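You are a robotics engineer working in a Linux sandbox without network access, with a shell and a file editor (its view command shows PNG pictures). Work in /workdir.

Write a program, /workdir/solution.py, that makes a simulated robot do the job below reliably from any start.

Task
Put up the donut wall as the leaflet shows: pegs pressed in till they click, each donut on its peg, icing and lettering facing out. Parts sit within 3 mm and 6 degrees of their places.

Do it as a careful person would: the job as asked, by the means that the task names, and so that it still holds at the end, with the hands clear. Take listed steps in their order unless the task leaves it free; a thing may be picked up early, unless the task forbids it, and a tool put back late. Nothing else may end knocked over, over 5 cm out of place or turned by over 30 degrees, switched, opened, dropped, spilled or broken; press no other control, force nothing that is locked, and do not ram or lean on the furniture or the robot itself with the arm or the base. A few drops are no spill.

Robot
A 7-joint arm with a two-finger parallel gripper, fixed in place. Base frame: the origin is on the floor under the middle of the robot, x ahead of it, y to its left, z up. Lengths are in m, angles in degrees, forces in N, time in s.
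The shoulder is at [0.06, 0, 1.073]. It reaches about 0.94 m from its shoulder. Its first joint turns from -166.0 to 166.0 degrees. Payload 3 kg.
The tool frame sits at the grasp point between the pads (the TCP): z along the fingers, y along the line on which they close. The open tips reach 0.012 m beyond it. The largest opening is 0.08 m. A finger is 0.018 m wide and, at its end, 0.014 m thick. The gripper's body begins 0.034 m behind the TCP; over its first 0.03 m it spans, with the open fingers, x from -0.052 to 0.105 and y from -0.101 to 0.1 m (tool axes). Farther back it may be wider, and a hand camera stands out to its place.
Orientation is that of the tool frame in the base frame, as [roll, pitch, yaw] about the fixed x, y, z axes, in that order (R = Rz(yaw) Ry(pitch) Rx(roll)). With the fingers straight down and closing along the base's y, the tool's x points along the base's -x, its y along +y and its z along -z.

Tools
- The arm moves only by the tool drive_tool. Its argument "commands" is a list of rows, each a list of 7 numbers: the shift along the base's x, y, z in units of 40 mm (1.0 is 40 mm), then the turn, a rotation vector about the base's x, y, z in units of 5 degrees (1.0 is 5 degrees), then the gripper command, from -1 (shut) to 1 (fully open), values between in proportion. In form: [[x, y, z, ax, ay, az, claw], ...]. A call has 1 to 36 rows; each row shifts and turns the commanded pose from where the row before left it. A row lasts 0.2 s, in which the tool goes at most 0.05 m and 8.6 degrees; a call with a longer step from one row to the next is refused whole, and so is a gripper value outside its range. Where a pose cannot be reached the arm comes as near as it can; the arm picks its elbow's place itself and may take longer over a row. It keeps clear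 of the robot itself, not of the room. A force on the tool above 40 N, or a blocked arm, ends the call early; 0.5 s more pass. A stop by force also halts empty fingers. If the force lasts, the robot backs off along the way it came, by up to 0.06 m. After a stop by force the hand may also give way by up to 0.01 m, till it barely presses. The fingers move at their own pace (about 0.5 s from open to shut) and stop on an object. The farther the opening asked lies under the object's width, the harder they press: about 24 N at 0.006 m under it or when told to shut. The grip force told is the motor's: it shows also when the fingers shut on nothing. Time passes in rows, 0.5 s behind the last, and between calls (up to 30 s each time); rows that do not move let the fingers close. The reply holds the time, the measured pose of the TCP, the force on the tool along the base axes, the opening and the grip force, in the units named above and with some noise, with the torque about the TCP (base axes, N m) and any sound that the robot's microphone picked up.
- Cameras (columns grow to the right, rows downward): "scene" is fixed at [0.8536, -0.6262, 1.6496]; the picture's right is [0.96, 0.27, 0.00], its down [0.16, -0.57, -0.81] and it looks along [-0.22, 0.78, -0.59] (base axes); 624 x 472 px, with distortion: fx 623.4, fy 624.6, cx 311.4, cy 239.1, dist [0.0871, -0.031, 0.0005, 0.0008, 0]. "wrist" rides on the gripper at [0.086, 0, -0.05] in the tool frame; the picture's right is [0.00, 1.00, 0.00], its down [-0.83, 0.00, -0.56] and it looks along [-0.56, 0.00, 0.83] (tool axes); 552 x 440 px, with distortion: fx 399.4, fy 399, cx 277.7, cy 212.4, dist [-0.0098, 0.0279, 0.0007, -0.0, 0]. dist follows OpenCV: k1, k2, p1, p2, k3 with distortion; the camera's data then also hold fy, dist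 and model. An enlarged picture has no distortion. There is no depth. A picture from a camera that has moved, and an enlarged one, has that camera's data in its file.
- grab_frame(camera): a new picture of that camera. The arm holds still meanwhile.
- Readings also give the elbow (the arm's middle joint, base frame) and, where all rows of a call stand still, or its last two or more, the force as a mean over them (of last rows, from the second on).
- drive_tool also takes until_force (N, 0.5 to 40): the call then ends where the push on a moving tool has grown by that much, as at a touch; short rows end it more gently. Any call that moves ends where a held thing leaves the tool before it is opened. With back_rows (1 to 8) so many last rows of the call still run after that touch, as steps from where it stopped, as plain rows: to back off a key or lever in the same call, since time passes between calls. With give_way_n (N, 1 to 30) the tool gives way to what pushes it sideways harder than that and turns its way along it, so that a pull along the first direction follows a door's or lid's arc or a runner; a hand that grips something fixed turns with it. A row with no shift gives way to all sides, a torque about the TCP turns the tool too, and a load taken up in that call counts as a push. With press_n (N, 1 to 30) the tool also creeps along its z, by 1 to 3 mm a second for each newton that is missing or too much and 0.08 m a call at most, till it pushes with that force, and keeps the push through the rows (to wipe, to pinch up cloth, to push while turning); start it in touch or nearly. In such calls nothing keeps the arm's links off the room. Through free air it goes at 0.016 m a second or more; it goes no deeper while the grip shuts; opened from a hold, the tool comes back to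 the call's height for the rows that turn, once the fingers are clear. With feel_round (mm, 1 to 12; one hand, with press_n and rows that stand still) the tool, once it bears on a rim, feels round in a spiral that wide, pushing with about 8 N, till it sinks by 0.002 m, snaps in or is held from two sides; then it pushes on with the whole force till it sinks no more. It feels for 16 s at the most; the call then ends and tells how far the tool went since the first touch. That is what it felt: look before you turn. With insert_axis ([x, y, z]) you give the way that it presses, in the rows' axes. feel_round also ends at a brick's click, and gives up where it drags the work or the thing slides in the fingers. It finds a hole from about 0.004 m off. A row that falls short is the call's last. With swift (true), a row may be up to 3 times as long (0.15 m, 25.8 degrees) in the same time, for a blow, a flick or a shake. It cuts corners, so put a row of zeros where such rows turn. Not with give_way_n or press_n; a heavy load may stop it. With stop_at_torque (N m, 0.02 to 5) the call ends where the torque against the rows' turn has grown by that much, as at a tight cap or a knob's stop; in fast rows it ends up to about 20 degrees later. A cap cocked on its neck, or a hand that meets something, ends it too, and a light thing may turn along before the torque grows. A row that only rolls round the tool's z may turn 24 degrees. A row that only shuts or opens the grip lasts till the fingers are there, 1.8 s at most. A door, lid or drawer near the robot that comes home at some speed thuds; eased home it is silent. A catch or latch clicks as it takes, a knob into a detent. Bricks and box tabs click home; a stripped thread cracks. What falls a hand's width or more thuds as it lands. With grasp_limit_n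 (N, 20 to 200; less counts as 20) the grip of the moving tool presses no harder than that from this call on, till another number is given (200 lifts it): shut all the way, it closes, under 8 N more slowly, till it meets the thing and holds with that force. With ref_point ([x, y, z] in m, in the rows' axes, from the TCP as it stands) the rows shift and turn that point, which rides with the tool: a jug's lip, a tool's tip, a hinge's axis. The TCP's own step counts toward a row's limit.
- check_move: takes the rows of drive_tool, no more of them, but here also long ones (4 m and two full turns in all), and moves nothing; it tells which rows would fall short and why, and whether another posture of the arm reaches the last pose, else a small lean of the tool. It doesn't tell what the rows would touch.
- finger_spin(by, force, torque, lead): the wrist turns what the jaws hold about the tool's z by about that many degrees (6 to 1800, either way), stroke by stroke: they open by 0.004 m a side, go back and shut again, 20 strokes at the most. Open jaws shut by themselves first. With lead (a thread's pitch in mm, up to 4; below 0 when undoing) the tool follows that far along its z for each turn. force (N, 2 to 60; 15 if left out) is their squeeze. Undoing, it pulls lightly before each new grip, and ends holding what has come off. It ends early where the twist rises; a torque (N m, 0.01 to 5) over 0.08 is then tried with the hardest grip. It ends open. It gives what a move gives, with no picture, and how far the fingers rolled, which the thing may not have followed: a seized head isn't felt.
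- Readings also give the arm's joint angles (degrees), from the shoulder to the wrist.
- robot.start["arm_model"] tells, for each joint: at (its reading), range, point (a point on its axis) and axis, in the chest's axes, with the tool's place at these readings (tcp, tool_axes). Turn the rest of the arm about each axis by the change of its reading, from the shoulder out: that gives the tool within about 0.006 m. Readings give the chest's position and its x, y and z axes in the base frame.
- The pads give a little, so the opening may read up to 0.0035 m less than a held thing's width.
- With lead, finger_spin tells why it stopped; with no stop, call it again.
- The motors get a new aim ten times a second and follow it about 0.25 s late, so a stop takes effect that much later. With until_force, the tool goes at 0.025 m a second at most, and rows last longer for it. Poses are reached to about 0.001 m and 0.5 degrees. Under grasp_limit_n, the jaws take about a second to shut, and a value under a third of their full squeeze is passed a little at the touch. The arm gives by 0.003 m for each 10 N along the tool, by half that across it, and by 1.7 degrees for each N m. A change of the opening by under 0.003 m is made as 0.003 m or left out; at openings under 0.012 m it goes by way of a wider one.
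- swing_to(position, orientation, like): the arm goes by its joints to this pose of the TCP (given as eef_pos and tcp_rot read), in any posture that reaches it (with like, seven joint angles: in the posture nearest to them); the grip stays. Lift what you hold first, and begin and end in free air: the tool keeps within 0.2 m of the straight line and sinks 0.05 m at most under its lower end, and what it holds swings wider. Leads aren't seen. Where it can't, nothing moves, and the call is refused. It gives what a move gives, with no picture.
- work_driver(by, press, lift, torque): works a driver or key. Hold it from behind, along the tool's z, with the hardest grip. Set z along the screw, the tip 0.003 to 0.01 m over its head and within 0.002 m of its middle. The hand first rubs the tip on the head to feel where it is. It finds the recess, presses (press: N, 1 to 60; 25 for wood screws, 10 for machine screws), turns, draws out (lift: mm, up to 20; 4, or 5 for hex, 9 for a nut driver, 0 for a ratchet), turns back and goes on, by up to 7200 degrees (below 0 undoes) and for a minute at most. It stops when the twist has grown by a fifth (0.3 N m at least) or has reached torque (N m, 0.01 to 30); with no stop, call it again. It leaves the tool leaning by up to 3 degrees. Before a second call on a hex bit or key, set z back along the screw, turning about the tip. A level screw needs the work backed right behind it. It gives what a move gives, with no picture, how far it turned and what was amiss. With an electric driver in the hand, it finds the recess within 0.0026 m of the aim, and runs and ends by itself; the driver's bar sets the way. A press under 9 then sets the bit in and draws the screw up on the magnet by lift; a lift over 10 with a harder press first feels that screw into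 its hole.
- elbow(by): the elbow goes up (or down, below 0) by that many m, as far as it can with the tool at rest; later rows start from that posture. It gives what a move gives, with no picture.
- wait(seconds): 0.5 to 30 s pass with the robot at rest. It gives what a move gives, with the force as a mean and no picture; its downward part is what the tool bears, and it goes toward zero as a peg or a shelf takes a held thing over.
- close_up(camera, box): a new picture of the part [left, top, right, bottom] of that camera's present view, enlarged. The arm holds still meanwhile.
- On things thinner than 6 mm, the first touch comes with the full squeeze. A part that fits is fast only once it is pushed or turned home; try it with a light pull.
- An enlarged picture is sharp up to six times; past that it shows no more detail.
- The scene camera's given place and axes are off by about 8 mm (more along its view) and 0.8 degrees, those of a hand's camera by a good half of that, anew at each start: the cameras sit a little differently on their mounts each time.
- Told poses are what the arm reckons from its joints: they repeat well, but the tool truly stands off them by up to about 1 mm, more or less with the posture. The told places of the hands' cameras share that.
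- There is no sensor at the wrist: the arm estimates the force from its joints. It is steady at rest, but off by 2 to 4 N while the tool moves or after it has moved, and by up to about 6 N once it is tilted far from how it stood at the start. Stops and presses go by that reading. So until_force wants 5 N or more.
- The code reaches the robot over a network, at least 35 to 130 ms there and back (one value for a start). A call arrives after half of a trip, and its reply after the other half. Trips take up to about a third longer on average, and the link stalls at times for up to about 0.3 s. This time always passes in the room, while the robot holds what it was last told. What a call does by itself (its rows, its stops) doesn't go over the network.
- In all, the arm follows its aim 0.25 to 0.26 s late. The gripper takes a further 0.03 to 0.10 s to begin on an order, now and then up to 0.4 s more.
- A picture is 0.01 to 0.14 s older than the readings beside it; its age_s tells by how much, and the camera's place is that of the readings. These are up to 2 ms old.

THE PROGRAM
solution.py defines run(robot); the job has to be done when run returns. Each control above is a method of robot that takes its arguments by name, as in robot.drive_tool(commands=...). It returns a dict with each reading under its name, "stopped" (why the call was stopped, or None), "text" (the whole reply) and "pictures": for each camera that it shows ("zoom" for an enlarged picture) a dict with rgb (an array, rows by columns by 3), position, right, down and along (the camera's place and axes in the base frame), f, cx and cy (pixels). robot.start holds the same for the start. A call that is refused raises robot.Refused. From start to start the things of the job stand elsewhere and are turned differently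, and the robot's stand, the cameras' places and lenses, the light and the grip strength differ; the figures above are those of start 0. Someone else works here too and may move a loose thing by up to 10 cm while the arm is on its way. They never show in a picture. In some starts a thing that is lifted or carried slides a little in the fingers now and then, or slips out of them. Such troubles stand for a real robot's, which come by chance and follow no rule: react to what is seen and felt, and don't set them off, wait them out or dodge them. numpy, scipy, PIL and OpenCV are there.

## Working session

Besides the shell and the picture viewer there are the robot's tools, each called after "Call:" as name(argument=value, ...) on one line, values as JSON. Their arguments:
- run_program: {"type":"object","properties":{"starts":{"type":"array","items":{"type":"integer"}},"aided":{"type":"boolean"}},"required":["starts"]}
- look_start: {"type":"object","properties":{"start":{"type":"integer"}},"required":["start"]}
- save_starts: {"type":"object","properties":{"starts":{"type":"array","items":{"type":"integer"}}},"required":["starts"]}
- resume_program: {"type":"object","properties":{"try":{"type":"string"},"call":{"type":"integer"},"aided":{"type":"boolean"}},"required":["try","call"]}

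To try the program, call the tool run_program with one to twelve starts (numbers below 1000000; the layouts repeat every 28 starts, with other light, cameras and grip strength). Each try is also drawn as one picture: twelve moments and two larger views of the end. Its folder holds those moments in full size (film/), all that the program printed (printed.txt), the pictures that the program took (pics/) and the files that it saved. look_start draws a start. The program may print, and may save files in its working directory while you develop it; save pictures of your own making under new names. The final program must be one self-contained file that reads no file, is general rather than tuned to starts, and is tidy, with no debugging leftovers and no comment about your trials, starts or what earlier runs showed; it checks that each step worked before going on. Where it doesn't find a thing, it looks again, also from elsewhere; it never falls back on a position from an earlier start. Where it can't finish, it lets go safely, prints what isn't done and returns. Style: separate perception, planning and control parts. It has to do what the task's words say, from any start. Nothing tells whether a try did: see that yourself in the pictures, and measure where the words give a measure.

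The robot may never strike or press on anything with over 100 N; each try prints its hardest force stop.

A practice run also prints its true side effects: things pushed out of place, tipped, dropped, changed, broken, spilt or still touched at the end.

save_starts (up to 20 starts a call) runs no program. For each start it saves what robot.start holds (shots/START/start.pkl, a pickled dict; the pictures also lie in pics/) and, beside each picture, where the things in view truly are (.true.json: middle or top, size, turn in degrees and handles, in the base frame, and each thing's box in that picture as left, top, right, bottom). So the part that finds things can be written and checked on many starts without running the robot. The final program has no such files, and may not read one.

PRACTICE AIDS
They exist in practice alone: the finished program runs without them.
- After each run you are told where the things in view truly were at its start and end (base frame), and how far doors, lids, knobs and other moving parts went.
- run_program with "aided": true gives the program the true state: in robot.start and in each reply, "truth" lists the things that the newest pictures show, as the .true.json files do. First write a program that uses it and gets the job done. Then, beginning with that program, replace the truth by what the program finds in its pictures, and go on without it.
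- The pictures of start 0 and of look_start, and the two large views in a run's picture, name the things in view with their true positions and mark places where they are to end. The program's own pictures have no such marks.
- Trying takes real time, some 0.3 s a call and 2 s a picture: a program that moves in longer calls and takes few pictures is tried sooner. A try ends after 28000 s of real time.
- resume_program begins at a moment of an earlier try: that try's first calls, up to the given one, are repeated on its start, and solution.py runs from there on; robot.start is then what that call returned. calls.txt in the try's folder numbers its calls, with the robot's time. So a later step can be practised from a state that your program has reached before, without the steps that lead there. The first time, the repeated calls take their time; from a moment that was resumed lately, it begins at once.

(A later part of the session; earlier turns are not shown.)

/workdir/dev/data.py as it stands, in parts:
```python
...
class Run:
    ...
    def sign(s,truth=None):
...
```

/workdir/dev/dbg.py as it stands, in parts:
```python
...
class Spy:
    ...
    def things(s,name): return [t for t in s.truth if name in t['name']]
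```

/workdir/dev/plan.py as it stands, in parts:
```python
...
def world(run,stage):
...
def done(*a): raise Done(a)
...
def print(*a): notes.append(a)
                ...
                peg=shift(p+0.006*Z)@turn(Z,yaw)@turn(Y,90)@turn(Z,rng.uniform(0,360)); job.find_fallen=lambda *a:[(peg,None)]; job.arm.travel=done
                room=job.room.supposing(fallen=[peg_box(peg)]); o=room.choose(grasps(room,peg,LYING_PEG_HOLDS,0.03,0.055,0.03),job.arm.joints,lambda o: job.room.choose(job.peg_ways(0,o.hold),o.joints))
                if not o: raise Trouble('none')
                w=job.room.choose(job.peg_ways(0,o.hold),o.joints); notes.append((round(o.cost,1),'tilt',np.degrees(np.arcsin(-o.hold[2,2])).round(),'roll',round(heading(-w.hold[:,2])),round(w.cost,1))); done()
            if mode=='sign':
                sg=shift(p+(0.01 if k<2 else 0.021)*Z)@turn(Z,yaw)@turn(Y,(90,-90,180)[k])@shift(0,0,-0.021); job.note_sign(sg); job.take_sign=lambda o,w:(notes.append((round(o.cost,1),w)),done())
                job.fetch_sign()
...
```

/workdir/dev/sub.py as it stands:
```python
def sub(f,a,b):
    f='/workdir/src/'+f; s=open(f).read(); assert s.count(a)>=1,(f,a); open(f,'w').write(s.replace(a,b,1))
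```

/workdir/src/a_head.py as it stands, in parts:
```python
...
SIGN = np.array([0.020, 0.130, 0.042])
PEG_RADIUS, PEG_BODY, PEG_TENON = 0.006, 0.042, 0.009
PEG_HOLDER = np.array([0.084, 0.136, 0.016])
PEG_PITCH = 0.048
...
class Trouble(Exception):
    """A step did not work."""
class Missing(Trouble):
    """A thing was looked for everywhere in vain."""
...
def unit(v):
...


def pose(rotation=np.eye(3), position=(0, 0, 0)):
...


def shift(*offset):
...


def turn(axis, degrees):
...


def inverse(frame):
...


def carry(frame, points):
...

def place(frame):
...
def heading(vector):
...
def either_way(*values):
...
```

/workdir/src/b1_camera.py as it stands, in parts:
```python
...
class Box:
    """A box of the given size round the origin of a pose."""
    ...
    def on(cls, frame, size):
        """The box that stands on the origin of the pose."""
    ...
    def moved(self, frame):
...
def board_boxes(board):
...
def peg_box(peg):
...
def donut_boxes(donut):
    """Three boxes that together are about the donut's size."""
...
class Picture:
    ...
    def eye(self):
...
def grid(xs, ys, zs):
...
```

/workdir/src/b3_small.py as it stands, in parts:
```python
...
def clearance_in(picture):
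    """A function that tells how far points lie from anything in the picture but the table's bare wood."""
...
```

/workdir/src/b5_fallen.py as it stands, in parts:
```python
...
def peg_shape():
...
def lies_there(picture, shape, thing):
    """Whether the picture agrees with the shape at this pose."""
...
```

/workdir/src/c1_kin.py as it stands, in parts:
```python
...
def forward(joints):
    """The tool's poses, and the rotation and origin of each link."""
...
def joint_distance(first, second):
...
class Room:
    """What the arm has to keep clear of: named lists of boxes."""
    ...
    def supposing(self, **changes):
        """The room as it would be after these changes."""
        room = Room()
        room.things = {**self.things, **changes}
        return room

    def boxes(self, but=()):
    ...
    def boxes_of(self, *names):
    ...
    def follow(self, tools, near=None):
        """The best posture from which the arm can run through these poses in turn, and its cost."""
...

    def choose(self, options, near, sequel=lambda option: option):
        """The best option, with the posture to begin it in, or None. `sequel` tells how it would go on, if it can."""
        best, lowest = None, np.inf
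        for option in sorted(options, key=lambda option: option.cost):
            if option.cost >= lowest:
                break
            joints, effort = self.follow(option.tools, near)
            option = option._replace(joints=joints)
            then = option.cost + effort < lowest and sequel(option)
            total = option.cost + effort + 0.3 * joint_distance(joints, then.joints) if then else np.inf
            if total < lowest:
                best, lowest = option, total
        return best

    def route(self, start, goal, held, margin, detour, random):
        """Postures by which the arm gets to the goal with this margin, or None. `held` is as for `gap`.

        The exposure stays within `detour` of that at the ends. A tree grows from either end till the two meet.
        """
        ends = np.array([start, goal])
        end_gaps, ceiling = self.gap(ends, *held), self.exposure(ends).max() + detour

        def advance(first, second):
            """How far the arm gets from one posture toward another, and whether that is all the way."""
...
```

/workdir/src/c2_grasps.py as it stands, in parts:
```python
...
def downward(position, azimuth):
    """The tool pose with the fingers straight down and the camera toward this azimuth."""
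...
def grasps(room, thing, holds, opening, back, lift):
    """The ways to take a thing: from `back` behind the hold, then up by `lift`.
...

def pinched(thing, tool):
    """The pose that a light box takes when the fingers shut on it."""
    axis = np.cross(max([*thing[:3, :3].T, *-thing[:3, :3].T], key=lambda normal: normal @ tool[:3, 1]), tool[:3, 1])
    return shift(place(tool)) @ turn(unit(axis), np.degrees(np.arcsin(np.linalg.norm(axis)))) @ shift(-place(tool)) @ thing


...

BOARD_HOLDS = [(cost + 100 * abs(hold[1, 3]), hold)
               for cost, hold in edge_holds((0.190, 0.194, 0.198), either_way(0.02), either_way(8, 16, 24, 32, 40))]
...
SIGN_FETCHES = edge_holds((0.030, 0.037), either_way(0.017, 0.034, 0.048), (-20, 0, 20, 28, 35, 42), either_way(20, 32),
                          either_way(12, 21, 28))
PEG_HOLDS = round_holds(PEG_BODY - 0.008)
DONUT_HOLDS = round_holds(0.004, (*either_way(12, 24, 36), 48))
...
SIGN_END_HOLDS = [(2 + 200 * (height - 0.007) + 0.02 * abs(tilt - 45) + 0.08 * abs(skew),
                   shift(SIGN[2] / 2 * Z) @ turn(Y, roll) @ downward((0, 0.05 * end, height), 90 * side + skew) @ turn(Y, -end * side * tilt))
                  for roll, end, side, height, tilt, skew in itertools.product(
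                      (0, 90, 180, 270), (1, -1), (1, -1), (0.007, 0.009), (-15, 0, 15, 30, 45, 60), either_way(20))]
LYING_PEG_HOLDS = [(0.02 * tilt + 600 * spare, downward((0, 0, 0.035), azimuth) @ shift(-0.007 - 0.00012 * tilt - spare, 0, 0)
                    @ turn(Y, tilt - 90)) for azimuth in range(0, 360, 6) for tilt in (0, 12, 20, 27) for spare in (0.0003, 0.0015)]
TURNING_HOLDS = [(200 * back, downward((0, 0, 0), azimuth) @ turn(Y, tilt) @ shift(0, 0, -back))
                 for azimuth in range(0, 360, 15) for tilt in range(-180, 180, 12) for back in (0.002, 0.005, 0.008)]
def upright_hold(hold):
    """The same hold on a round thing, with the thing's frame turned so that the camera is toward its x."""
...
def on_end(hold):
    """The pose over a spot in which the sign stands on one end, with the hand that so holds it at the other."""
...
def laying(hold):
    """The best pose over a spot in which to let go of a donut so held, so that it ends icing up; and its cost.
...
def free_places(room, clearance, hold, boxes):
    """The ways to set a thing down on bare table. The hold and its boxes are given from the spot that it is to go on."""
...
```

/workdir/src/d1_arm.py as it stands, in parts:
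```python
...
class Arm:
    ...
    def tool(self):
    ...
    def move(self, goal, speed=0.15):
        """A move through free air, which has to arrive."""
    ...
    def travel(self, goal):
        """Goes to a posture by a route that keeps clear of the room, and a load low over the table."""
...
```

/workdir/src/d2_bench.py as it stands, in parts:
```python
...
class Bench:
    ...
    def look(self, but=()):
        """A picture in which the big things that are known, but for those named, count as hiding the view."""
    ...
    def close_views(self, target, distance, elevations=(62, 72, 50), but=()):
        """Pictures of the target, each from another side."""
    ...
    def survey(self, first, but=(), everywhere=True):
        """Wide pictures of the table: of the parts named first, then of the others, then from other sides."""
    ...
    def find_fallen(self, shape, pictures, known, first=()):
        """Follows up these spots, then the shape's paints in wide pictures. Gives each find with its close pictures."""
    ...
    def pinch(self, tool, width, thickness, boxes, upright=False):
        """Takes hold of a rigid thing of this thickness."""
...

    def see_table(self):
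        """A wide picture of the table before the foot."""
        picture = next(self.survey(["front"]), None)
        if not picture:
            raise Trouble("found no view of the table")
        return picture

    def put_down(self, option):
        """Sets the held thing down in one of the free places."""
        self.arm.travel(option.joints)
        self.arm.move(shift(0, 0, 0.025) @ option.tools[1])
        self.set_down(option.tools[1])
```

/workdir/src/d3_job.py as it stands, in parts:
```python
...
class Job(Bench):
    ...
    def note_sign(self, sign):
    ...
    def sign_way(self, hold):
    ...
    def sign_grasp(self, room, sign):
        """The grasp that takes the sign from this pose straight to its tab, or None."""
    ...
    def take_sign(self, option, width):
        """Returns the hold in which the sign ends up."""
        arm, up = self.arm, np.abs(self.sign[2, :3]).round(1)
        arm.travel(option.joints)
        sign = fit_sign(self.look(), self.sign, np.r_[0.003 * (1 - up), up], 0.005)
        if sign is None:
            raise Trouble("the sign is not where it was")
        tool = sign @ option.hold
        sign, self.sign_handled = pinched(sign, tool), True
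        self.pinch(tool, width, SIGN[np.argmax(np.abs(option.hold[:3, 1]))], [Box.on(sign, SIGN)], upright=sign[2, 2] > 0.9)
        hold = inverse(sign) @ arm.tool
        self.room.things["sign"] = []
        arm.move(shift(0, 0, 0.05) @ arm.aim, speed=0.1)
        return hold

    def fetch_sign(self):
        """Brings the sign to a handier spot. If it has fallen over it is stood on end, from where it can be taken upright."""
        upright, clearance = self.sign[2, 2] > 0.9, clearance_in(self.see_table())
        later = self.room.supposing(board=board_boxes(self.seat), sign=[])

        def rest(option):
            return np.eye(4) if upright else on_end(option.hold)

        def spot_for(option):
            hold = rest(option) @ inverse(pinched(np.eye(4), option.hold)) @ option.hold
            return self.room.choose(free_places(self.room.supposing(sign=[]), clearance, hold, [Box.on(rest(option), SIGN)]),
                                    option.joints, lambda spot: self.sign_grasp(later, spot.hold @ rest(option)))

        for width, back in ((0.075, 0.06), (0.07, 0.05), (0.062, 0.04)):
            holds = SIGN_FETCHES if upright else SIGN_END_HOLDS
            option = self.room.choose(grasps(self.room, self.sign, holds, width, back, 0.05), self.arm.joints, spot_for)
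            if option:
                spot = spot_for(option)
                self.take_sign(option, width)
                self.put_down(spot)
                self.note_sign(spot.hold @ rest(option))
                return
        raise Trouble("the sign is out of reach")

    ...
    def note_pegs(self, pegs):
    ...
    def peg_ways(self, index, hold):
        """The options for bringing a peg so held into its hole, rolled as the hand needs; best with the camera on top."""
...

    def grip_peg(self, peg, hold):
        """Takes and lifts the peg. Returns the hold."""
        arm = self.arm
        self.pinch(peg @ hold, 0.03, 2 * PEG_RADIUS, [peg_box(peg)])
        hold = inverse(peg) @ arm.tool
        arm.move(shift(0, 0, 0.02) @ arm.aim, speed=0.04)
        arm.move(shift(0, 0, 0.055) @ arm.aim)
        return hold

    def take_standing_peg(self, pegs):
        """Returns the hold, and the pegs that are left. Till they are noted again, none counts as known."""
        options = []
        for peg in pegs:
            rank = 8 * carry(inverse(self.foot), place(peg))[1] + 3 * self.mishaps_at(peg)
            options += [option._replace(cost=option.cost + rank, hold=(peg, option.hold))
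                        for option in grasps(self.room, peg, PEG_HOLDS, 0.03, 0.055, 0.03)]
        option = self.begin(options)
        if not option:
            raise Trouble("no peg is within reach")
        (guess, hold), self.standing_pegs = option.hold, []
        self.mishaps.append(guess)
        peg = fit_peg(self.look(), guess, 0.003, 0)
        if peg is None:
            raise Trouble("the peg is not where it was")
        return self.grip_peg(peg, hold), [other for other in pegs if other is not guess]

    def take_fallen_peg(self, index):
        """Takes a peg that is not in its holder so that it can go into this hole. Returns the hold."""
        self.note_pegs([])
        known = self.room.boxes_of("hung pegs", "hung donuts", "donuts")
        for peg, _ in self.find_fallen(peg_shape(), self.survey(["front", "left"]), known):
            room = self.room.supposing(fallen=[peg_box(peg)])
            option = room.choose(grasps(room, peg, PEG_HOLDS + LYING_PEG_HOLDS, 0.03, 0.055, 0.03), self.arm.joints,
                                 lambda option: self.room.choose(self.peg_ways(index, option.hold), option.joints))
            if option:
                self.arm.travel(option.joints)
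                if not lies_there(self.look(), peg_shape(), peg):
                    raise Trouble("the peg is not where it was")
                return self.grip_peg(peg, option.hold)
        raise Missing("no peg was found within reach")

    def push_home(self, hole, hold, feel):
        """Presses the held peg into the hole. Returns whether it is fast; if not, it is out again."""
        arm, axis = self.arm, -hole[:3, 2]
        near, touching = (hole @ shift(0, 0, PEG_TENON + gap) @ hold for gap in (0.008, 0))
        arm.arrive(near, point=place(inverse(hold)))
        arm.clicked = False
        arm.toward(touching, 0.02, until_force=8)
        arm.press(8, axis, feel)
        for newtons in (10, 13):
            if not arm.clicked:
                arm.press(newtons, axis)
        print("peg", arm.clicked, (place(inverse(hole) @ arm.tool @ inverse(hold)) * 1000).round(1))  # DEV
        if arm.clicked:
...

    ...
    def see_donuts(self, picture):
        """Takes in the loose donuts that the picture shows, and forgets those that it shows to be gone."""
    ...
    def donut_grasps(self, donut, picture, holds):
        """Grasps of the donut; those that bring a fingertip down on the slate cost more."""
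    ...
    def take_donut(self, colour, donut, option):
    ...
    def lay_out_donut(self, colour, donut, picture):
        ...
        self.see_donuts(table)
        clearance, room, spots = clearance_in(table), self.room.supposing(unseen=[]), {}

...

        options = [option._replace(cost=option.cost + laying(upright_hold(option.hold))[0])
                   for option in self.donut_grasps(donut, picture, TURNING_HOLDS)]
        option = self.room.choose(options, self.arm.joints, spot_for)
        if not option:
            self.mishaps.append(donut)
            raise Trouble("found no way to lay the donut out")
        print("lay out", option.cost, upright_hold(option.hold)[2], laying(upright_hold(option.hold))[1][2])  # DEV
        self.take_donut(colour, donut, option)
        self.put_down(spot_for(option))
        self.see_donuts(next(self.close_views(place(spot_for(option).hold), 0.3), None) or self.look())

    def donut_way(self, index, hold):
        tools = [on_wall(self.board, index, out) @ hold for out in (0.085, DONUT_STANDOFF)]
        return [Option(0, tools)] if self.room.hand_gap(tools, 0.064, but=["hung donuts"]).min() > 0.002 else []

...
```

```bash
cd /workdir && cat dev/lib.py && sed -n '1,/^rng=/p' dev/plan.py > dev/plan0.py && cat > dev/t70.py <<'E'
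exec(open('/workdir/dev/plan0.py').read())
job,pic=world('runs/023_start29',2)
print({k:len(v) for k,v in job.room.things.items()})
c=clearance_in(pic)
spots = carry(job.room.middle, grid(np.r_[-0.23:-0.09:0.022], np.r_[-0.4:0.4:0.03], [0]))
print((c(spots)>0.03).sum(), len(spots), spots[:2])
hold=upright_hold(DONUT_HOLDS[0][1]); print(hold.round(3))
cost,over=laying(hold); print(cost,over.round(3))
fp=free_places(job.room.supposing(unseen=[]),c,over@hold,donut_boxes(shift(place(over))))
print(len(fp))
print(job.room.supposing().middle)
for t in (0,27):
  h=downward((0, 0, 0.035), 0) @ shift(-0.007 - 0.00012 * t, 0, 0)@ turn(Y, t - 90); print(h.round(3))
E
python dev/t70.py
```

```text
import sys, json, glob, os, pickle, time
exec(''.join(open(f).read() for f in sorted(glob.glob('/workdir/src/[a-c]*.py'))))
np.set_printoptions(precision=4,suppress=True,linewidth=180)
def raw(path):
    j=json.load(open(path[:-4]+'.json')); j['rgb']=cv2.imread(path)[:,:,::-1].copy(); return j
def save(n,im):
    im=np.clip(im,0,255).astype(np.uint8); cv2.imwrite(n,im[:,:,::-1] if im.ndim==3 else im)
def tile(ims,n):
    ims=[np.clip(i if i.ndim==3 else np.dstack([i]*3),0,255).astype(np.uint8) for i in ims]
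    h=max(i.shape[0] for i in ims); w=max(i.shape[1] for i in ims); o=[]
    for i in ims:
        c=np.zeros((h,w,3),np.uint8); c[:i.shape[0],:i.shape[1]]=i; o.append(c)
    while len(o)%n: o.append(o[0]*0)
    return np.vstack([np.hstack(o[k:k+n]) for k in range(0,len(o),n)])
def label(im,t):
    im=np.ascontiguousarray(np.clip(im,0,255).astype(np.uint8)); cv2.putText(im,str(t),(3,13),0,0.45,(255,255,0),1); return im
def P(path,mount=np.eye(4),opening=0.08,gain=np.ones(3)):
    p=Picture(raw(path),mount,gain,opening); return p
def draw(pic,outline,frame,im=None,col=(0,255,0),k=1):
    im=cv2.resize(pic.rgb,None,fx=k,fy=k,interpolation=cv2.INTER_CUBIC).clip(0,255).astype(np.uint8) if im is None else im
    pts=carry(frame,outline(carry(inverse(frame),pic.eye))[:,0]); pts=pts[pic.shows(pts)]
    for u in pic.project(pts): cv2.circle(im,tuple(int(round(c*16)) for c in (u+0.5)*k-0.5),10,col,-1,cv2.LINE_AA,4)
    return im
def shots(run):
    idx=json.load(open(run+'/index.json')); fs=sorted((f for f in glob.glob(run+'/pics/*.png') if not os.path.basename(f).startswith('000')),key=lambda f:int(os.path.basename(f).split('_')[0]))
    fs=fs[-len(idx):]
    for i,f in zip(idx,fs): i['file']=f
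    return idx
def pic_of(i,mount=None,gain=None): return P(i['file'],np.array(i['mount']) if mount is None else mount,i['opening'],np.array(i.get('gain',np.ones(3))) if gain is None else gain)
{'table': 1, 'mast': 1, 'unseen': 1, 'foot': 1, 'wall': 1, 'leaflet': 1, 'letters': 2, 'board': 2, 'hung sign': 1, 'hung pegs': 6, 'hung donuts': 0, 'board holder': 1, 'pegs': 1}
45 189 [[0.7473 0.0212 0.74  ]
 [0.7261 0.0424 0.74  ]]
[[ 1.     0.     0.     0.   ]
 [ 0.    -1.     0.     0.   ]
 [ 0.     0.    -1.     0.004]
 [ 0.     0.     0.     1.   ]]
0.3 [[1.    0.    0.    0.   ]
 [0.    1.    0.    0.   ]
 [0.    0.    1.    0.014]
 [0.    0.    0.    1.   ]]
0
[[1. 0. 0. 0.]
 [0. 1. 0. 0.]
 [0. 0. 1. 0.]
 [0. 0. 0. 1.]]
[[ 0.     0.    -1.    -0.007]
 [ 0.    -1.     0.     0.   ]
 [-1.     0.    -0.     0.035]
 [ 0.     0.     0.     1.   ]]
[[ 0.454  0.    -0.891 -0.01 ]
 [ 0.    -1.     0.     0.   ]
 [-0.891  0.    -0.454  0.035]
 [ 0.     0.     0.     1.   ]]
```

```bash
cd /workdir && cat > dev/e.py <<'E'
exec(open('dev/sub.py').read())
sub('c1_kin.py','''        room = Room()
        room.things = {**self.things, **changes}''','''        room = copy.copy(self)
        room.things = {**self.things, **changes}''')
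sub('c2_grasps.py','turn(Y, tilt - 90))','turn(Y, 90 - tilt))')
E
python dev/e.py; grep -n "copy\." src/*.py; for m in donut peg sign; do timeout 180 python dev/plan.py $m; done
```

```text
src/b1_camera.py:101:        other = copy.copy(self)
src/b4_wall.py:27:    other = copy.copy(picture)
src/c1_kin.py:159:        room = copy.copy(self)
29 0 [-0.12  0.28] ok 1.7s [('lay out', np.float64(7.759635969139108), array([ 0.4067,  0.    ,  0.9135, -0.0073]), array([-0.9272,  0.    ,  0.3746,  0.0562]))] 0.0
29 1 [-0.14  0.01] ok 1.9s [('lay out', np.float64(7.75963596913911), array([ 0.4067,  0.    ,  0.9135, -0.0073]), array([-0.9272,  0.    ,  0.3746,  0.0562]))] 0.0
29 2 [-0.15  0.09] ok 2.9s [('lay out', np.float64(1.461083998338031), array([ 0.9945,  0.    , -0.1045,  0.0002]), array([-0.5  ,  0.   ,  0.866,  0.021]))] 0.0
32 0 [-0.15  0.12] ok 2.2s [('lay out', np.float64(7.75963596913911), array([ 0.4067,  0.    ,  0.9135, -0.0073]), array([-0.9272,  0.    ,  0.3746,  0.0562]))] 0.0
32 1 [-0.1  -0.13] ok 2.0s [('lay out', np.float64(7.75963596913911), array([ 0.4067,  0.    ,  0.9135, -0.0073]), array([-0.9272,  0.    ,  0.3746,  0.0562]))] 0.0
32 2 [-0.21 -0.11] ok 9.4s [('lay out', np.float64(1.2999999999999998), array([-0.866,  0.   , -0.5  ,  0.001]), array([0.5  , 0.   , 0.866, 0.021]))] 0.0
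36 0 [-0.13 -0.22] ok 5.0s [('lay out', np.float64(13.850282645042109), array([-0.5878,  0.    ,  0.809 , -0.0065]), array([0.9272, 0.    , 0.3746, 0.0968]))] 0.28
36 1 [-0.13 -0.23] ok 4.3s [('lay out', np.float64(13.850282645042105), array([-0.5878,  0.    ,  0.809 , -0.0065]), array([0.9272, 0.    , 0.3746, 0.0968]))] 0.28
36 2 [-0.18 -0.08] FAIL 1.6s found no way to lay the donut out 0.28
37 0 [-0.09  0.31] ok 3.3s [('lay out', np.float64(7.810166767748232), array([ 0.4067,  0.    ,  0.9135, -0.0073]), array([-0.9272,  0.    ,  0.3746,  0.0562]))] 0.0
37 1 [-0.14  0.3 ] ok 3.6s [('lay out', np.float64(7.75963596913911), array([ 0.4067,  0.    ,  0.9135, -0.0073]), array([-0.9272,  0.    ,  0.3746,  0.0562]))] 0.0
37 2 [-0.14  0.3 ] ok 13.4s [('lay out', np.float64(1.3046143153065262), array([ 0.9945,  0.    , -0.1045,  0.0002]), array([-0.5  ,  0.   ,  0.866,  0.021]))] 0.0
39 0 [-0.09  0.32] ok 3.1s [('lay out', np.float64(7.886922956738312), array([ 0.4067,  0.    ,  0.9135, -0.0073]), array([-0.9272,  0.    ,  0.3746,  0.0562]))] 0.0
39 1 [-0.12 -0.04] ok 3.2s [('lay out', np.float64(7.75963596913911), array([ 0.4067,  0.    ,  0.9135, -0.0073]), array([-0.9272,  0.    ,  0.3746,  0.0562]))] 0.0
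39 2 [-0.22  0.  ] ok 8.6s [('lay out', np.float64(1.3932607053054058), array([ 0.9945,  0.    , -0.1045,  0.0002]), array([-0.5  ,  0.   ,  0.866,  0.021]))] 0.0
48 0 [-0.14  0.06] ok 2.6s [('lay out', np.float64(8.004393784739815), array([ 0.4067,  0.    ,  0.9135, -0.0073]), array([-0.9272,  0.    ,  0.3746,  0.0562]))] 0.0
48 1 [-0.21 -0.08] ok 3.4s [('lay out', np.float64(7.75963596913911), array([ 0.4067,  0.    ,  0.9135, -0.0073]), array([-0.9272,  0.    ,  0.3746,  0.0562]))] 0.0
48 2 [-0.22  0.04] ok 9.2s [('lay out', np.float64(1.9019589746627568), array([ 0.9945,  0.    , -0.1045,  0.0002]), array([-0.5  ,  0.   ,  0.866,  0.021]))] 0.0
29 0 [-0.12  0.28] FAIL 0.1s none 0.0
29 1 [-0.15  0.09] FAIL 0.1s none 0.0
29 2 [-0.15  0.09] ok 0.3s [(np.float64(1.2), 'tilt', np.float64(0.0), 'roll', 90, np.float64(4.2))] 0.0
32 0 [-0.1  -0.13] ok 0.2s [(np.float64(1.4), 'tilt', np.float64(12.0), 'roll', 15, np.float64(2.8))] 0.0
32 1 [-0.22  0.1 ] ok 0.3s [(np.float64(1.2), 'tilt', np.float64(0.0), 'roll', 90, np.float64(4.3))] 0.0
32 2 [-0.18 -0.08] ok 0.3s [(np.float64(1.1), 'tilt', np.float64(0.0), 'roll', 90, np.float64(4.2))] 0.0
36 0 [-0.1  -0.05] FAIL 0.1s none 0.28
36 1 [-0.18 -0.23] ok 0.3s [(np.float64(1.2), 'tilt', np.float64(0.0), 'roll', 90, np.float64(4.2))] 0.28
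36 2 [-0.13 -0.02] FAIL 0.1s none 0.28
37 0 [-0.21 -0.08] ok 0.3s [(np.float64(1.4), 'tilt', np.float64(12.0), 'roll', 15, np.float64(2.8))] 0.0
37 1 [-0.25 -0.18] ok 0.3s [(np.float64(1.4), 'tilt', np.float64(12.0), 'roll', 15, np.float64(2.8))] 0.0
37 2 [-0.12  0.02] FAIL 0.1s none 0.0
39 0 [-0.2   0.28] ok 0.2s [(np.float64(1.2), 'tilt', np.float64(0.0), 'roll', 90, np.float64(4.3))] 0.0
39 1 [-0.2   0.22] ok 0.2s [(np.float64(0.5), 'tilt', np.float64(0.0), 'roll', 90, np.float64(4.5))] 0.0
39 2 [-0.26  0.09] ok 0.2s [(np.float64(0.5), 'tilt', np.float64(0.0), 'roll', 90, np.float64(4.5))] 0.0
48 0 [-0.2  -0.08] ok 0.2s [(np.float64(1.1), 'tilt', np.float64(0.0), 'roll', 90, np.float64(4.3))] 0.0
48 1 [-0.13 -0.17] FAIL 0.1s none 0.0
48 2 [-0.1   0.16] FAIL 0.1s none 0.0
```

```bash
cd /workdir && cat > dev/t70.py <<'E'
exec(open('/workdir/dev/plan0.py').read())
job,pic=world('runs/023_start29',0)
p=carry(job.foot,(-0.18,0.1,0))
sg=shift(p+0.01*Z)@turn(Z,30)@turn(Y,90)@shift(0,0,-0.021); job.note_sign(sg)
t0=time.time(); G=grasps(job.room,sg,SIGN_END_HOLDS,0.075,0.06,0.05); print(len(SIGN_END_HOLDS),len(G),time.time()-t0)
G=sorted(G,key=lambda o:o.cost)
for o in G[:40:3]: print(round(o.cost,1),o.hold[:3].round(3).tolist())
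o=G[0]; c=clearance_in(pic)
rest=on_end(o.hold); hold=rest@inverse(pinched(np.eye(4),o.hold))@o.hold; print(hold.round(3))
t0=time.time(); F=free_places(job.room.supposing(sign=[]),c,hold,[Box.on(rest,SIGN)]); print(len(F),time.time()-t0)
later=job.room.supposing(board=board_boxes(job.seat),sign=[])
for f in F[:5]:
    t0=time.time(); s=f.hold@rest
    holds=[(cost, hold) for cost, hold in SIGN_END_HOLDS if abs(hold[0, 1]) > 0.99 and hold[2, 3] > SIGN[2] / 2]
    g=grasps(later.supposing(sign=[Box.on(s,SIGN)]),s,holds,0.05,0.06,0.05)
    print(len(holds),len(g),sum(len(job.sign_way(x.hold)) for x in g), job.sign_grasp(later,s) is not None,time.time()-t0)
for cost,h in holds: print(round(cost,1),h[:3].round(3).tolist(),len(job.sign_way(h)))
E
timeout 300 python -u dev/t70.py
```

```text
576 54 0.04610776901245117
2.0 [[-0.707, -0.0, 0.707, -0.007], [0.707, 0.0, 0.707, -0.05], [-0.0, 1.0, 0.0, 0.021]]
2.4 [[-0.707, -0.0, 0.707, -0.009], [0.707, 0.0, 0.707, -0.05], [-0.0, 1.0, 0.0, 0.021]]
2.7 [[-0.5, -0.0, 0.866, -0.009], [0.866, 0.0, 0.5, -0.05], [-0.0, 1.0, 0.0, 0.021]]
2.9 [[-0.0, 0.0, 1.0, -0.007], [-1.0, -0.0, 0.0, -0.05], [0.0, -1.0, 0.0, 0.021]]
3.2 [[0.259, -0.0, 0.966, -0.007], [0.966, 0.0, -0.259, -0.05], [0.0, 1.0, 0.0, 0.021]]
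3.3 [[-0.0, 0.0, 1.0, -0.009], [-1.0, -0.0, 0.0, -0.05], [0.0, -1.0, 0.0, 0.021]]
3.8 [[-0.707, -0.0, 0.707, -0.007], [0.664, 0.342, 0.664, -0.05], [-0.242, 0.94, -0.242, 0.021]]
4.1 [[0.5, 0.0, 0.866, -0.007], [-0.814, -0.342, 0.47, -0.05], [0.296, -0.94, -0.171, 0.021]]
4.2 [[-0.707, -0.0, 0.707, -0.009], [0.664, 0.342, 0.664, -0.05], [-0.242, 0.94, -0.242, 0.021]]
4.3 [[0.259, 0.0, 0.966, -0.007], [-0.908, -0.342, 0.243, -0.05], [0.33, -0.94, -0.089, 0.021]]
4.5 [[-0.5, -0.0, 0.866, -0.009], [0.814, 0.342, 0.47, -0.05], [-0.296, 0.94, -0.171, 0.021]]
4.5 [[0.5, 0.0, 0.866, -0.009], [-0.814, 0.342, 0.47, -0.05], [-0.296, -0.94, 0.171, 0.021]]
4.6 [[0.0, 0.0, 1.0, -0.007], [-0.94, 0.342, 0.0, -0.05], [-0.342, -0.94, 0.0, 0.021]]
4.7 [[0.259, 0.0, 0.966, -0.009], [-0.908, -0.342, 0.243, -0.05], [0.33, -0.94, -0.089, 0.021]]
[[-0.707 -0.     0.707 -0.007]
 [-0.     1.     0.    -0.   ]
 [-0.707  0.    -0.707  0.115]
 [ 0.     0.     0.     1.   ]]
150 0.07990837097167969
48 22 20 True 0.4871859550476074
48 22 20 True 0.40114259719848633
48 12 10 True 0.09774208068847656
48 16 14 True 0.09000229835510254
48 18 16 True 0.13109517097473145
3.2 [[0.0, 1.0, 0.0, 0.0], [0.966, 0.0, 0.259, 0.05], [0.259, 0.0, -0.966, 0.028]] 1
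2.9 [[0.0, 1.0, 0.0, 0.0], [1.0, 0.0, 0.0, 0.05], [0.0, 0.0, -1.0, 0.028]] 1
2.6 [[0.0, 1.0, -0.0, 0.0], [0.966, 0.0, -0.259, 0.05], [-0.259, 0.0, -0.966, 0.028]] 1
2.3 [[0.0, 1.0, -0.0, 0.0], [0.866, 0.0, -0.5, 0.05], [-0.5, 0.0, -0.866, 0.028]] 1
2.0 [[0.0, 1.0, -0.0, 0.0], [0.707, 0.0, -0.707, 0.05], [-0.707, 0.0, -0.707, 0.028]] 1
2.3 [[0.0, 1.0, -0.0, 0.0], [0.5, 0.0, -0.866, 0.05], [-0.866, 0.0, -0.5, 0.028]] 0
3.6 [[0.0, 1.0, 0.0, 0.0], [0.966, 0.0, 0.259, 0.05], [0.259, 0.0, -0.966, 0.03]] 1
3.3 [[0.0, 1.0, 0.0, 0.0], [1.0, 0.0, 0.0, 0.05], [0.0, 0.0, -1.0, 0.03]] 1
3.0 [[0.0, 1.0, -0.0, 0.0], [0.966, 0.0, -0.259, 0.05], [-0.259, 0.0, -0.966, 0.03]] 1
2.7 [[0.0, 1.0, -0.0, 0.0], [0.866, 0.0, -0.5, 0.05], [-0.5, 0.0, -0.866, 0.03]] 1
2.4 [[0.0, 1.0, -0.0, 0.0], [0.707, 0.0, -0.707, 0.05], [-0.707, 0.0, -0.707, 0.03]] 1
2.7 [[0.0, 1.0, -0.0, 0.0], [0.5, 0.0, -0.866, 0.05], [-0.866, 0.0, -0.5, 0.03]] 0
3.2 [[0.0, -1.0, -0.0, 0.0], [-0.966, -0.0, 0.259, 0.05], [-0.259, 0.0, -0.966, 0.028]] 1
2.9 [[0.0, -1.0, 0.0, 0.0], [-1.0, -0.0, 0.0, 0.05], [0.0, 0.0, -1.0, 0.028]] 1
2.6 [[0.0, -1.0, 0.0, 0.0], [-0.966, -0.0, -0.259, 0.05], [0.259, 0.0, -0.966, 0.028]] 1
2.3 [[0.0, -1.0, 0.0, 0.0], [-0.866, -0.0, -0.5, 0.05], [0.5, 0.0, -0.866, 0.028]] 1
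2.0 [[0.0, -1.0, 0.0, 0.0], [-0.707, -0.0, -0.707, 0.05], [0.707, 0.0, -0.707, 0.028]] 1
2.3 [[0.0, -1.0, 0.0, 0.0], [-0.5, -0.0, -0.866, 0.05], [0.866, 0.0, -0.5, 0.028]] 1
3.6 [[0.0, -1.0, -0.0, 0.0], [-0.966, -0.0, 0.259, 0.05], [-0.259, 0.0, -0.966, 0.03]] 1
3.3 [[0.0, -1.0, 0.0, 0.0], [-1.0, -0.0, 0.0, 0.05], [0.0, 0.0, -1.0, 0.03]] 1
3.0 [[0.0, -1.0, 0.0, 0.0], [-0.966, -0.0, -0.259, 0.05], [0.259, 0.0, -0.966, 0.03]] 1
2.7 [[0.0, -1.0, 0.0, 0.0], [-0.866, -0.0, -0.5, 0.05], [0.5, 0.0, -0.866, 0.03]] 1
2.4 [[0.0, -1.0, 0.0, 0.0], [-0.707, -0.0, -0.707, 0.05], [0.707, 0.0, -0.707, 0.03]] 1
2.7 [[0.0, -1.0, 0.0, 0.0], [-0.5, -0.0, -0.866, 0.05], [0.866, 0.0, -0.5, 0.03]] 1
3.2 [[0.0, 1.0, -0.0, 0.0], [0.966, 0.0, -0.259, -0.05], [-0.259, 0.0, -0.966, 0.028]] 1
2.9 [[0.0, 1.0, 0.0, 0.0], [1.0, 0.0, 0.0, -0.05], [0.0, 0.0, -1.0, 0.028]] 1
2.6 [[0.0, 1.0, 0.0, 0.0], [0.966, 0.0, 0.259, -0.05], [0.259, 0.0, -0.966, 0.028]] 1
2.3 [[0.0, 1.0, 0.0, 0.0], [0.866, 0.0, 0.5, -0.05], [0.5, 0.0, -0.866, 0.028]] 1
2.0 [[0.0, 1.0, 0.0, 0.0], [0.707, 0.0, 0.707, -0.05], [0.707, 0.0, -0.707, 0.028]] 1
2.3 [[0.0, 1.0, 0.0, 0.0], [0.5, 0.0, 0.866, -0.05], [0.866, 0.0, -0.5, 0.028]] 1
3.6 [[0.0, 1.0, -0.0, 0.0], [0.966, 0.0, -0.259, -0.05], [-0.259, 0.0, -0.966, 0.03]] 1
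3.3 [[0.0, 1.0, 0.0, 0.0], [1.0, 0.0, 0.0, -0.05], [0.0, 0.0, -1.0, 0.03]] 1
3.0 [[0.0, 1.0, 0.0, 0.0], [0.966, 0.0, 0.259, -0.05], [0.259, 0.0, -0.966, 0.03]] 1
2.7 [[0.0, 1.0, 0.0, 0.0], [0.866, 0.0, 0.5, -0.05], [0.5, 0.0, -0.866, 0.03]] 1
2.4 [[0.0, 1.0, 0.0, 0.0], [0.707, 0.0, 0.707, -0.05], [0.707, 0.0, -0.707, 0.03]] 1
2.7 [[0.0, 1.0, 0.0, 0.0], [0.5, 0.0, 0.866, -0.05], [0.866, 0.0, -0.5, 0.03]] 1
3.2 [[0.0, -1.0, 0.0, 0.0], [-0.966, -0.0, -0.259, -0.05], [0.259, 0.0, -0.966, 0.028]] 1
2.9 [[0.0, -1.0, 0.0, 0.0], [-1.0, -0.0, 0.0, -0.05], [0.0, 0.0, -1.0, 0.028]] 1
2.6 [[0.0, -1.0, -0.0, 0.0], [-0.966, -0.0, 0.259, -0.05], [-0.259, 0.0, -0.966, 0.028]] 1
2.3 [[0.0, -1.0, -0.0, 0.0], [-0.866, -0.0, 0.5, -0.05], [-0.5, 0.0, -0.866, 0.028]] 1
2.0 [[0.0, -1.0, -0.0, 0.0], [-0.707, -0.0, 0.707, -0.05], [-0.707, 0.0, -0.707, 0.028]] 1
2.3 [[0.0, -1.0, -0.0, 0.0], [-0.5, -0.0, 0.866, -0.05], [-0.866, 0.0, -0.5, 0.028]] 0
3.6 [[0.0, -1.0, 0.0, 0.0], [-0.966, -0.0, -0.259, -0.05], [0.259, 0.0, -0.966, 0.03]] 1
3.3 [[0.0, -1.0, 0.0, 0.0], [-1.0, -0.0, 0.0, -0.05], [0.0, 0.0, -1.0, 0.03]] 1
3.0 [[0.0, -1.0, -0.0, 0.0], [-0.966, -0.0, 0.259, -0.05], [-0.259, 0.0, -0.966, 0.03]] 1
2.7 [[0.0, -1.0, -0.0, 0.0], [-0.866, -0.0, 0.5, -0.05], [-0.5, 0.0, -0.866, 0.03]] 1
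2.4 [[0.0, -1.0, -0.0, 0.0], [-0.707, -0.0, 0.707, -0.05], [-0.707, 0.0, -0.707, 0.03]] 1
2.7 [[0.0, -1.0, -0.0, 0.0], [-0.5, -0.0, 0.866, -0.05], [-0.866, 0.0, -0.5, 0.03]] 0
```

```bash
cd /workdir && cat > dev/e.py <<'E'
exec(open('dev/sub.py').read())
sub('c1_kin.py','''    def choose(self, options, near, sequel=lambda option: option):
        """The best option, with the posture to begin it in, or None. `sequel` tells how it would go on, if it can."""
        best, lowest = None, np.inf
        for option in sorted(options, key=lambda option: option.cost):
            if option.cost >= lowest:
                break
            joints, effort = self.follow(option.tools, near)
            option = option._replace(joints=joints)
            then = option.cost + effort < lowest and sequel(option)
            total = option.cost + effort + 0.3 * joint_distance(joints, then.joints) if then else np.inf
            if total < lowest:
                best, lowest = option, total
        return best
''','''    def choose(self, options, near, sequel=lambda option: option):
        """The best option, with the posture to begin it in, or None. `sequel` tells how it would go on, if it can."""
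        best, lowest = None, np.inf
        for option in sorted(options, key=lambda option: option.cost):
            if option.cost >= lowest:
                break
            joints, effort = self.follow(option.tools, near)
            option = option._replace(joints=joints)
            then = option.cost + effort < lowest and sequel(option)
            total = option.cost + effort + 0.3 * joint_distance(joints, then.joints) if then else np.inf
            if total < lowest:
                best, lowest = option, total
        return best

    def choose_first(self, options, near, sequel):
        """As `choose`, for sequels that take long to work out: the easiest option that can go on, and its sequel."""
        ways = [(option, *self.follow(option.tools, near)) for option in sorted(options, key=lambda option: option.cost)[:150]]
        for option, joints, effort in sorted(ways, key=lambda way: way[0].cost + way[2]):
            then = np.isfinite(effort) and sequel(option._replace(joints=joints))
            if then:
                return option._replace(joints=joints), then
        return None, None
''')
E
python dev/e.py; python - <<'E'
exec(open('/workdir/dev/plan0.py').read())
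job,pic=world('runs/023_start29',0)
p=carry(job.foot,(-0.18,0.1,0))
sg=shift(p+0.01*Z)@turn(Z,30)@turn(Y,90)@shift(0,0,-0.021); job.note_sign(sg)
G=grasps(job.room,sg,SIGN_END_HOLDS,0.075,0.06,0.05)
t0=time.time(); [job.room.follow(o.tools,job.arm.joints) for o in G]; print((time.time()-t0)/len(G))
E
```

```text
0.010570208231608072
```

```bash
cd /workdir && cat > dev/e.py <<'E'
exec(open('dev/sub.py').read())
sub('c2_grasps.py','''LYING_PEG_HOLDS = [(0.02 * tilt + 600 * spare, downward((0, 0, 0.035), azimuth) @ shift(-0.007 - 0.00012 * tilt - spare, 0, 0)
                    @ turn(Y, 90 - tilt)) for azimuth in range(0, 360, 6) for tilt in (0, 12, 20, 27) for spare in (0.0003, 0.0015)]
''','''LYING_PEG_HOLDS = lying_holds(0.035, (0,), (0,), (0, -12, -20, -27))
PEG_FETCHES = (lying_holds(PEG_SIZE[2] / 2 - PEG_TENON, (0, 180), either_way(15, 30), either_way(14, 27))
               + lying_holds(PEG_SIZE[2] / 2 - PEG_TENON, (90, -90), either_way(12), either_way(14, 27)))
''')
sub('c2_grasps.py','''BOARD_HOLDS = [(cost''','''def lying_holds(along, azimuths, skews, tilts):
    """Holds from above on a peg that lies with its x down; at azimuth 0 the camera is toward its free end."""
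    return [(0.02 * abs(tilt) + 0.04 * abs(skew) + 600 * spare, shift(0, 0, along) @ turn(Y, -90)
             @ downward((0, 0, 0.007 + 0.00012 * abs(tilt) + spare), azimuth + skew) @ turn(Y, tilt))
            for azimuth, skew, tilt, spare in itertools.product(azimuths, skews, tilts, (0.0003, 0.0015))]


BOARD_HOLDS = [(cost''')
sub('c2_grasps.py','''def pinched(thing, tool):
    """The pose that a light box takes when the fingers shut on it."""
    axis = np.cross(max([*thing[:3, :3].T, *-thing[:3, :3].T], key=lambda normal: normal @ tool[:3, 1]), tool[:3, 1])
    return shift(place(tool)) @ turn(unit(axis), np.degrees(np.arcsin(np.linalg.norm(axis)))) @ shift(-place(tool)) @ thing
''','''def pinched(hold):
    """The hold on a light, boxy thing once the shutting fingers have turned it square to them."""
    axis = np.cross(hold[:3, 1], max([X, Y, Z, -X, -Y, -Z], key=lambda normal: normal @ hold[:3, 1]))
    return pose(turn(unit(axis), np.degrees(np.arcsin(np.linalg.norm(axis))))[:3, :3] @ hold[:3, :3], place(hold))


def between_fingers(size, hold):
    """The width of a boxy thing in this hold."""
    return size[np.argmax(np.abs(hold[:3, 1]))]
''')
sub('a_head.py','''PEG_HOLDER = np''','''PEG_SIZE = np.array([2 * PEG_RADIUS, 2 * PEG_RADIUS, PEG_BODY + PEG_TENON])
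PEG_HOLDER = np''')
sub('d2_bench.py','''    def see_table(self):
        """A wide picture of the table before the foot."""
        picture = next(self.survey(["front"]), None)
        if not picture:
            raise Trouble("found no view of the table")
        return picture

''','''    def see_table(self):
        """A wide picture of the table before the foot."""
        picture = next(self.survey(["front"]), None)
        if not picture:
            raise Trouble("found no view of the table")
        return picture

    def plan_move(self, table, options, resting, boxes, sequel=lambda thing: True):
        """One of these grasps, and a place that is free in the picture and from which the sequel is possible; or Nones.

        `resting` turns a grasp's hold into the thing's pose over a spot and the hold in which it is let go there.
        """
        clearance, room, places = clearance_in(table), self.room.supposing(unseen=[], sign=[]), {}

        def place_for(option):
            rest, hold = resting(option.hold)
            key = (rest @ hold).round(3).tobytes(), rest.round(3).tobytes()
            if key not in places:
                spots = [spot._replace(hold=spot.hold @ rest) for spot in free_places(room, clearance, rest @ hold, boxes(rest))]
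                places[key] = room.choose_first(spots, option.joints, lambda spot: sequel(spot.hold))[0]
            return places[key]

        return self.room.choose_first(options, self.arm.joints, place_for)

''')
sub('d3_job.py','''        tool = sign @ option.hold
        sign, self.sign_handled = pinched(sign, tool), True
        self.pinch(tool, width, SIGN[np.argmax(np.abs(option.hold[:3, 1]))], [Box.on(sign, SIGN)], upright=sign[2, 2] > 0.9)
''','''        tool = sign @ option.hold
        sign, self.sign_handled = tool @ inverse(pinched(option.hold)), True
        self.pinch(tool, width, between_fingers(SIGN, option.hold), [Box.on(sign, SIGN)], upright=sign[2, 2] > 0.9)
''')
s=open('src/d3_job.py').read()
a=s.index('        upright, clearance = self.sign[2, 2] > 0.9'); b=s.index('        raise Trouble("the sign is out of reach")')
s=s[:a]+'''        upright, table = self.sign[2, 2] > 0.9, self.see_table()
        later = self.room.supposing(board=board_boxes(self.seat), sign=[])
        for width, back in ((0.075, 0.06), (0.07, 0.05), (0.062, 0.04)):
            options = grasps(self.room, self.sign, SIGN_FETCHES if upright else SIGN_END_HOLDS, width, back, 0.05)
            option, spot = self.plan_move(table, options, lambda hold: (np.eye(4) if upright else on_end(hold), pinched(hold)),
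                                          lambda sign: [Box.on(sign, SIGN)], lambda sign: self.sign_grasp(later, sign))
            if option:
                self.take_sign(option, width)
                self.put_down(spot)
                self.note_sign(spot.hold)
                return
'''+s[b:]
a=s.index('        clearance, room, spots = clearance_in(table)'); b=s.index('    def donut_way')
s=s[:a]+'''        options = [option._replace(cost=option.cost + laying(upright_hold(option.hold))[0])
                   for option in self.donut_grasps(donut, picture, TURNING_HOLDS)]
        option, spot = self.plan_move(table, options, lambda hold: (laying(upright_hold(hold))[1], upright_hold(hold)),
                                      lambda rest: donut_boxes(shift(place(rest))))
        if not option:
            self.mishaps.append(donut)
            raise Trouble("found no way to lay the donut out")
        print("lay out", option.cost, upright_hold(option.hold)[2], laying(upright_hold(option.hold))[1][2])  # DEV
        self.take_donut(colour, donut, option)
        self.put_down(spot)
        self.see_donuts(next(self.close_views(place(spot.hold), 0.3), None) or self.look())

'''+s[b:]
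a=s.index('    def grip_peg'); b=s.index('    def take_standing_peg')
s=s[:a]+'''    def grip_peg(self, peg, hold, width=0.03):
        """Takes and lifts the peg. Returns the hold."""
        arm = self.arm
        self.pinch(peg @ hold, width, between_fingers(PEG_SIZE, hold), [peg_box(peg)])
        hold = inverse(peg) @ arm.tool
        arm.move(shift(0, 0, 0.02) @ arm.aim, speed=0.04)
        arm.move(shift(0, 0, 0.055) @ arm.aim)
        return hold

'''+s[b:]
a=s.index('    def take_fallen_peg'); b=s.index('    def push_home')
s=s[:a]+'''    def fallen_peg_grasp(self, peg, index):
        """The grasp that takes a peg from this pose straight to the hole, or None."""
        room = self.room.supposing(fallen=[peg_box(peg)])
        return room.choose(grasps(room, peg, PEG_HOLDS + LYING_PEG_HOLDS, 0.03, 0.055, 0.03), self.arm.joints,
                           lambda option: self.room.choose(self.peg_ways(index, option.hold), option.joints))

    def take_fallen_peg(self, index):
        """Takes a peg that is not in its holder, and returns the hold. One that lies awkwardly is only moved."""
        self.note_pegs([])
        known, lying = self.room.boxes_of("hung pegs", "hung donuts", "donuts"), shift(PEG_RADIUS * Z) @ turn(Y, 90)
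        for peg, _ in self.find_fallen(peg_shape(), self.survey(["front", "left"]), known):
            peg = peg @ turn(Z, heading(-peg[2]))
            option, spot = self.fallen_peg_grasp(peg, index), None
            if not option:
                option, spot = self.plan_move(self.see_table(), grasps(self.room, peg, PEG_FETCHES, 0.066, 0.055, 0.03),
                                              lambda hold: (lying, pinched(hold)), lambda rest: [peg_box(rest)],
                                              lambda moved: self.fallen_peg_grasp(moved, index))
            if option:
                self.arm.travel(option.joints)
                if not lies_there(self.look(), peg_shape(), peg):
                    raise Trouble("the peg is not where it was")
                hold = self.grip_peg(peg, option.hold, 0.066 if spot else 0.03)
                if not spot:
                    return hold
                self.put_down(spot)
                raise Trouble("the peg had to be set down anew first")
        raise Missing("no peg was found within reach")

'''+s[b:]
open('src/d3_job.py','w').write(s)
s=open('dev/plan.py').read()
a=s.index("                room=job.room.supposing(fallen"); b=s.index("            if mode=='sign':")
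s=s[:a]+'''                peg=peg@turn(Z,heading(-peg[2])); o=job.fallen_peg_grasp(peg,0); notes.append('direct' if o else 'fetch')
                job.arm.travel=lambda j:(notes.append(np.degrees(np.arccos(-forward(j)[0][2,2])).round()),done())
                job.take_fallen_peg(0)
'''+s[b:]
s=s.replace("(notes.append((round(o.cost,1),w)),done())","(notes.append((round(float(o.cost),1),w)),done())")
open('dev/plan.py','w').write(s)
E
python dev/e.py; grep -n "pinched" src/*.py; (timeout 500 python -u dev/plan.py peg > dev/o1.txt 2>&1 &) ; timeout 500 python -u dev/plan.py sign > dev/o2.txt 2>&1; cat dev/o1.txt dev/o2.txt
```

```text
src/c2_grasps.py:61:def pinched(hold):
src/d3_job.py:251:        sign, self.sign_handled = tool @ inverse(pinched(option.hold)), True
src/d3_job.py:264:            option, spot = self.plan_move(table, options, lambda hold: (np.eye(4) if upright else on_end(hold), pinched(hold)),
src/d3_job.py:385:                                              lambda hold: (lying, pinched(hold)), lambda rest: [peg_box(rest)],
29 0 [-0.12  0.28] ok 2.6s ['fetch', np.float64(0.0)] 0.0
29 1 [-0.15  0.09] ok 2.7s ['fetch', np.float64(0.0)] 0.0
29 2 [-0.15  0.09] ok 0.4s ['direct', np.float64(12.0)] 0.0
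32 0 [-0.1  -0.13] ok 0.4s ['direct', np.float64(0.0)] 0.0
32 1 [-0.22  0.1 ] ok 0.6s ['direct', np.float64(0.0)] 0.0
32 2 [-0.18 -0.08] ok 0.4s ['direct', np.float64(0.0)] 0.0
36 0 [-0.1  -0.05] ok 3.3s ['fetch', np.float64(27.0)] 0.28
36 1 [-0.18 -0.23] ok 0.8s ['direct', np.float64(0.0)] 0.28
36 2 [-0.13 -0.02] ok 3.5s ['fetch', np.float64(27.0)] 0.28
37 0 [-0.21 -0.08] ok 0.7s ['direct', np.float64(12.0)] 0.0
37 1 [-0.25 -0.18] ok 0.6s ['direct', np.float64(12.0)] 0.0
37 2 [-0.12  0.02] ok 4.2s ['fetch', np.float64(27.0)] 0.0
39 0 [-0.2   0.28] ok 0.3s ['direct', np.float64(0.0)] 0.0
39 1 [-0.2   0.22] ok 0.2s ['direct', np.float64(0.0)] 0.0
39 2 [-0.26  0.09] ok 0.2s ['direct', np.float64(0.0)] 0.0
48 0 [-0.2  -0.08] ok 0.5s ['direct', np.float64(12.0)] 0.0
48 1 [-0.13 -0.17] ok 3.3s ['fetch', np.float64(0.0)] 0.0
48 2 [-0.1   0.16] ok 3.2s ['fetch', np.float64(0.0)] 0.0
29 0 [-0.18  0.27] ok 2.8s [(4.8, 0.075)] 0.0
29 1 [-0.23  0.26] ok 2.4s [(2.8, 0.075)] 0.0
29 2 [-0.23  0.31] ok 3.8s [(2.3, 0.075)] 0.0
32 0 [-0.13 -0.09] ok 3.1s [(2.6, 0.075)] 0.0
32 1 [-0.13 -0.02] ok 3.5s [(2.3, 0.075)] 0.0
32 2 [-0.12 -0.09] ok 3.7s [(2.3, 0.075)] 0.0
36 0 [-0.24 -0.11] ok 5.2s [(2.3, 0.075)] 0.28
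36 1 [-0.12 -0.03] ok 2.9s [(4.5, 0.075)] 0.28
36 2 [-0.13 -0.04] ok 3.8s [(2.3, 0.075)] 0.28
37 0 [-0.19  0.26] ok 2.5s [(2.7, 0.075)] 0.0
37 1 [-0.13 -0.16] ok 3.7s [(2.6, 0.075)] 0.0
37 2 [-0.23 -0.13] ok 4.2s [(2.3, 0.075)] 0.0
39 0 [-0.18  0.17] ok 3.6s [(2.6, 0.075)] 0.0
39 1 [-0.18  0.25] ok 3.3s [(2.3, 0.075)] 0.0
39 2 [-0.22  0.18] ok 3.6s [(2.3, 0.075)] 0.0
48 0 [-0.19 -0.08] ok 3.5s [(2.3, 0.075)] 0.0
48 1 [-0.24 -0.11] ok 4.6s [(2.3, 0.075)] 0.0
48 2 [-0.15 -0.13] ok 3.8s [(2.3, 0.075)] 0.0
```

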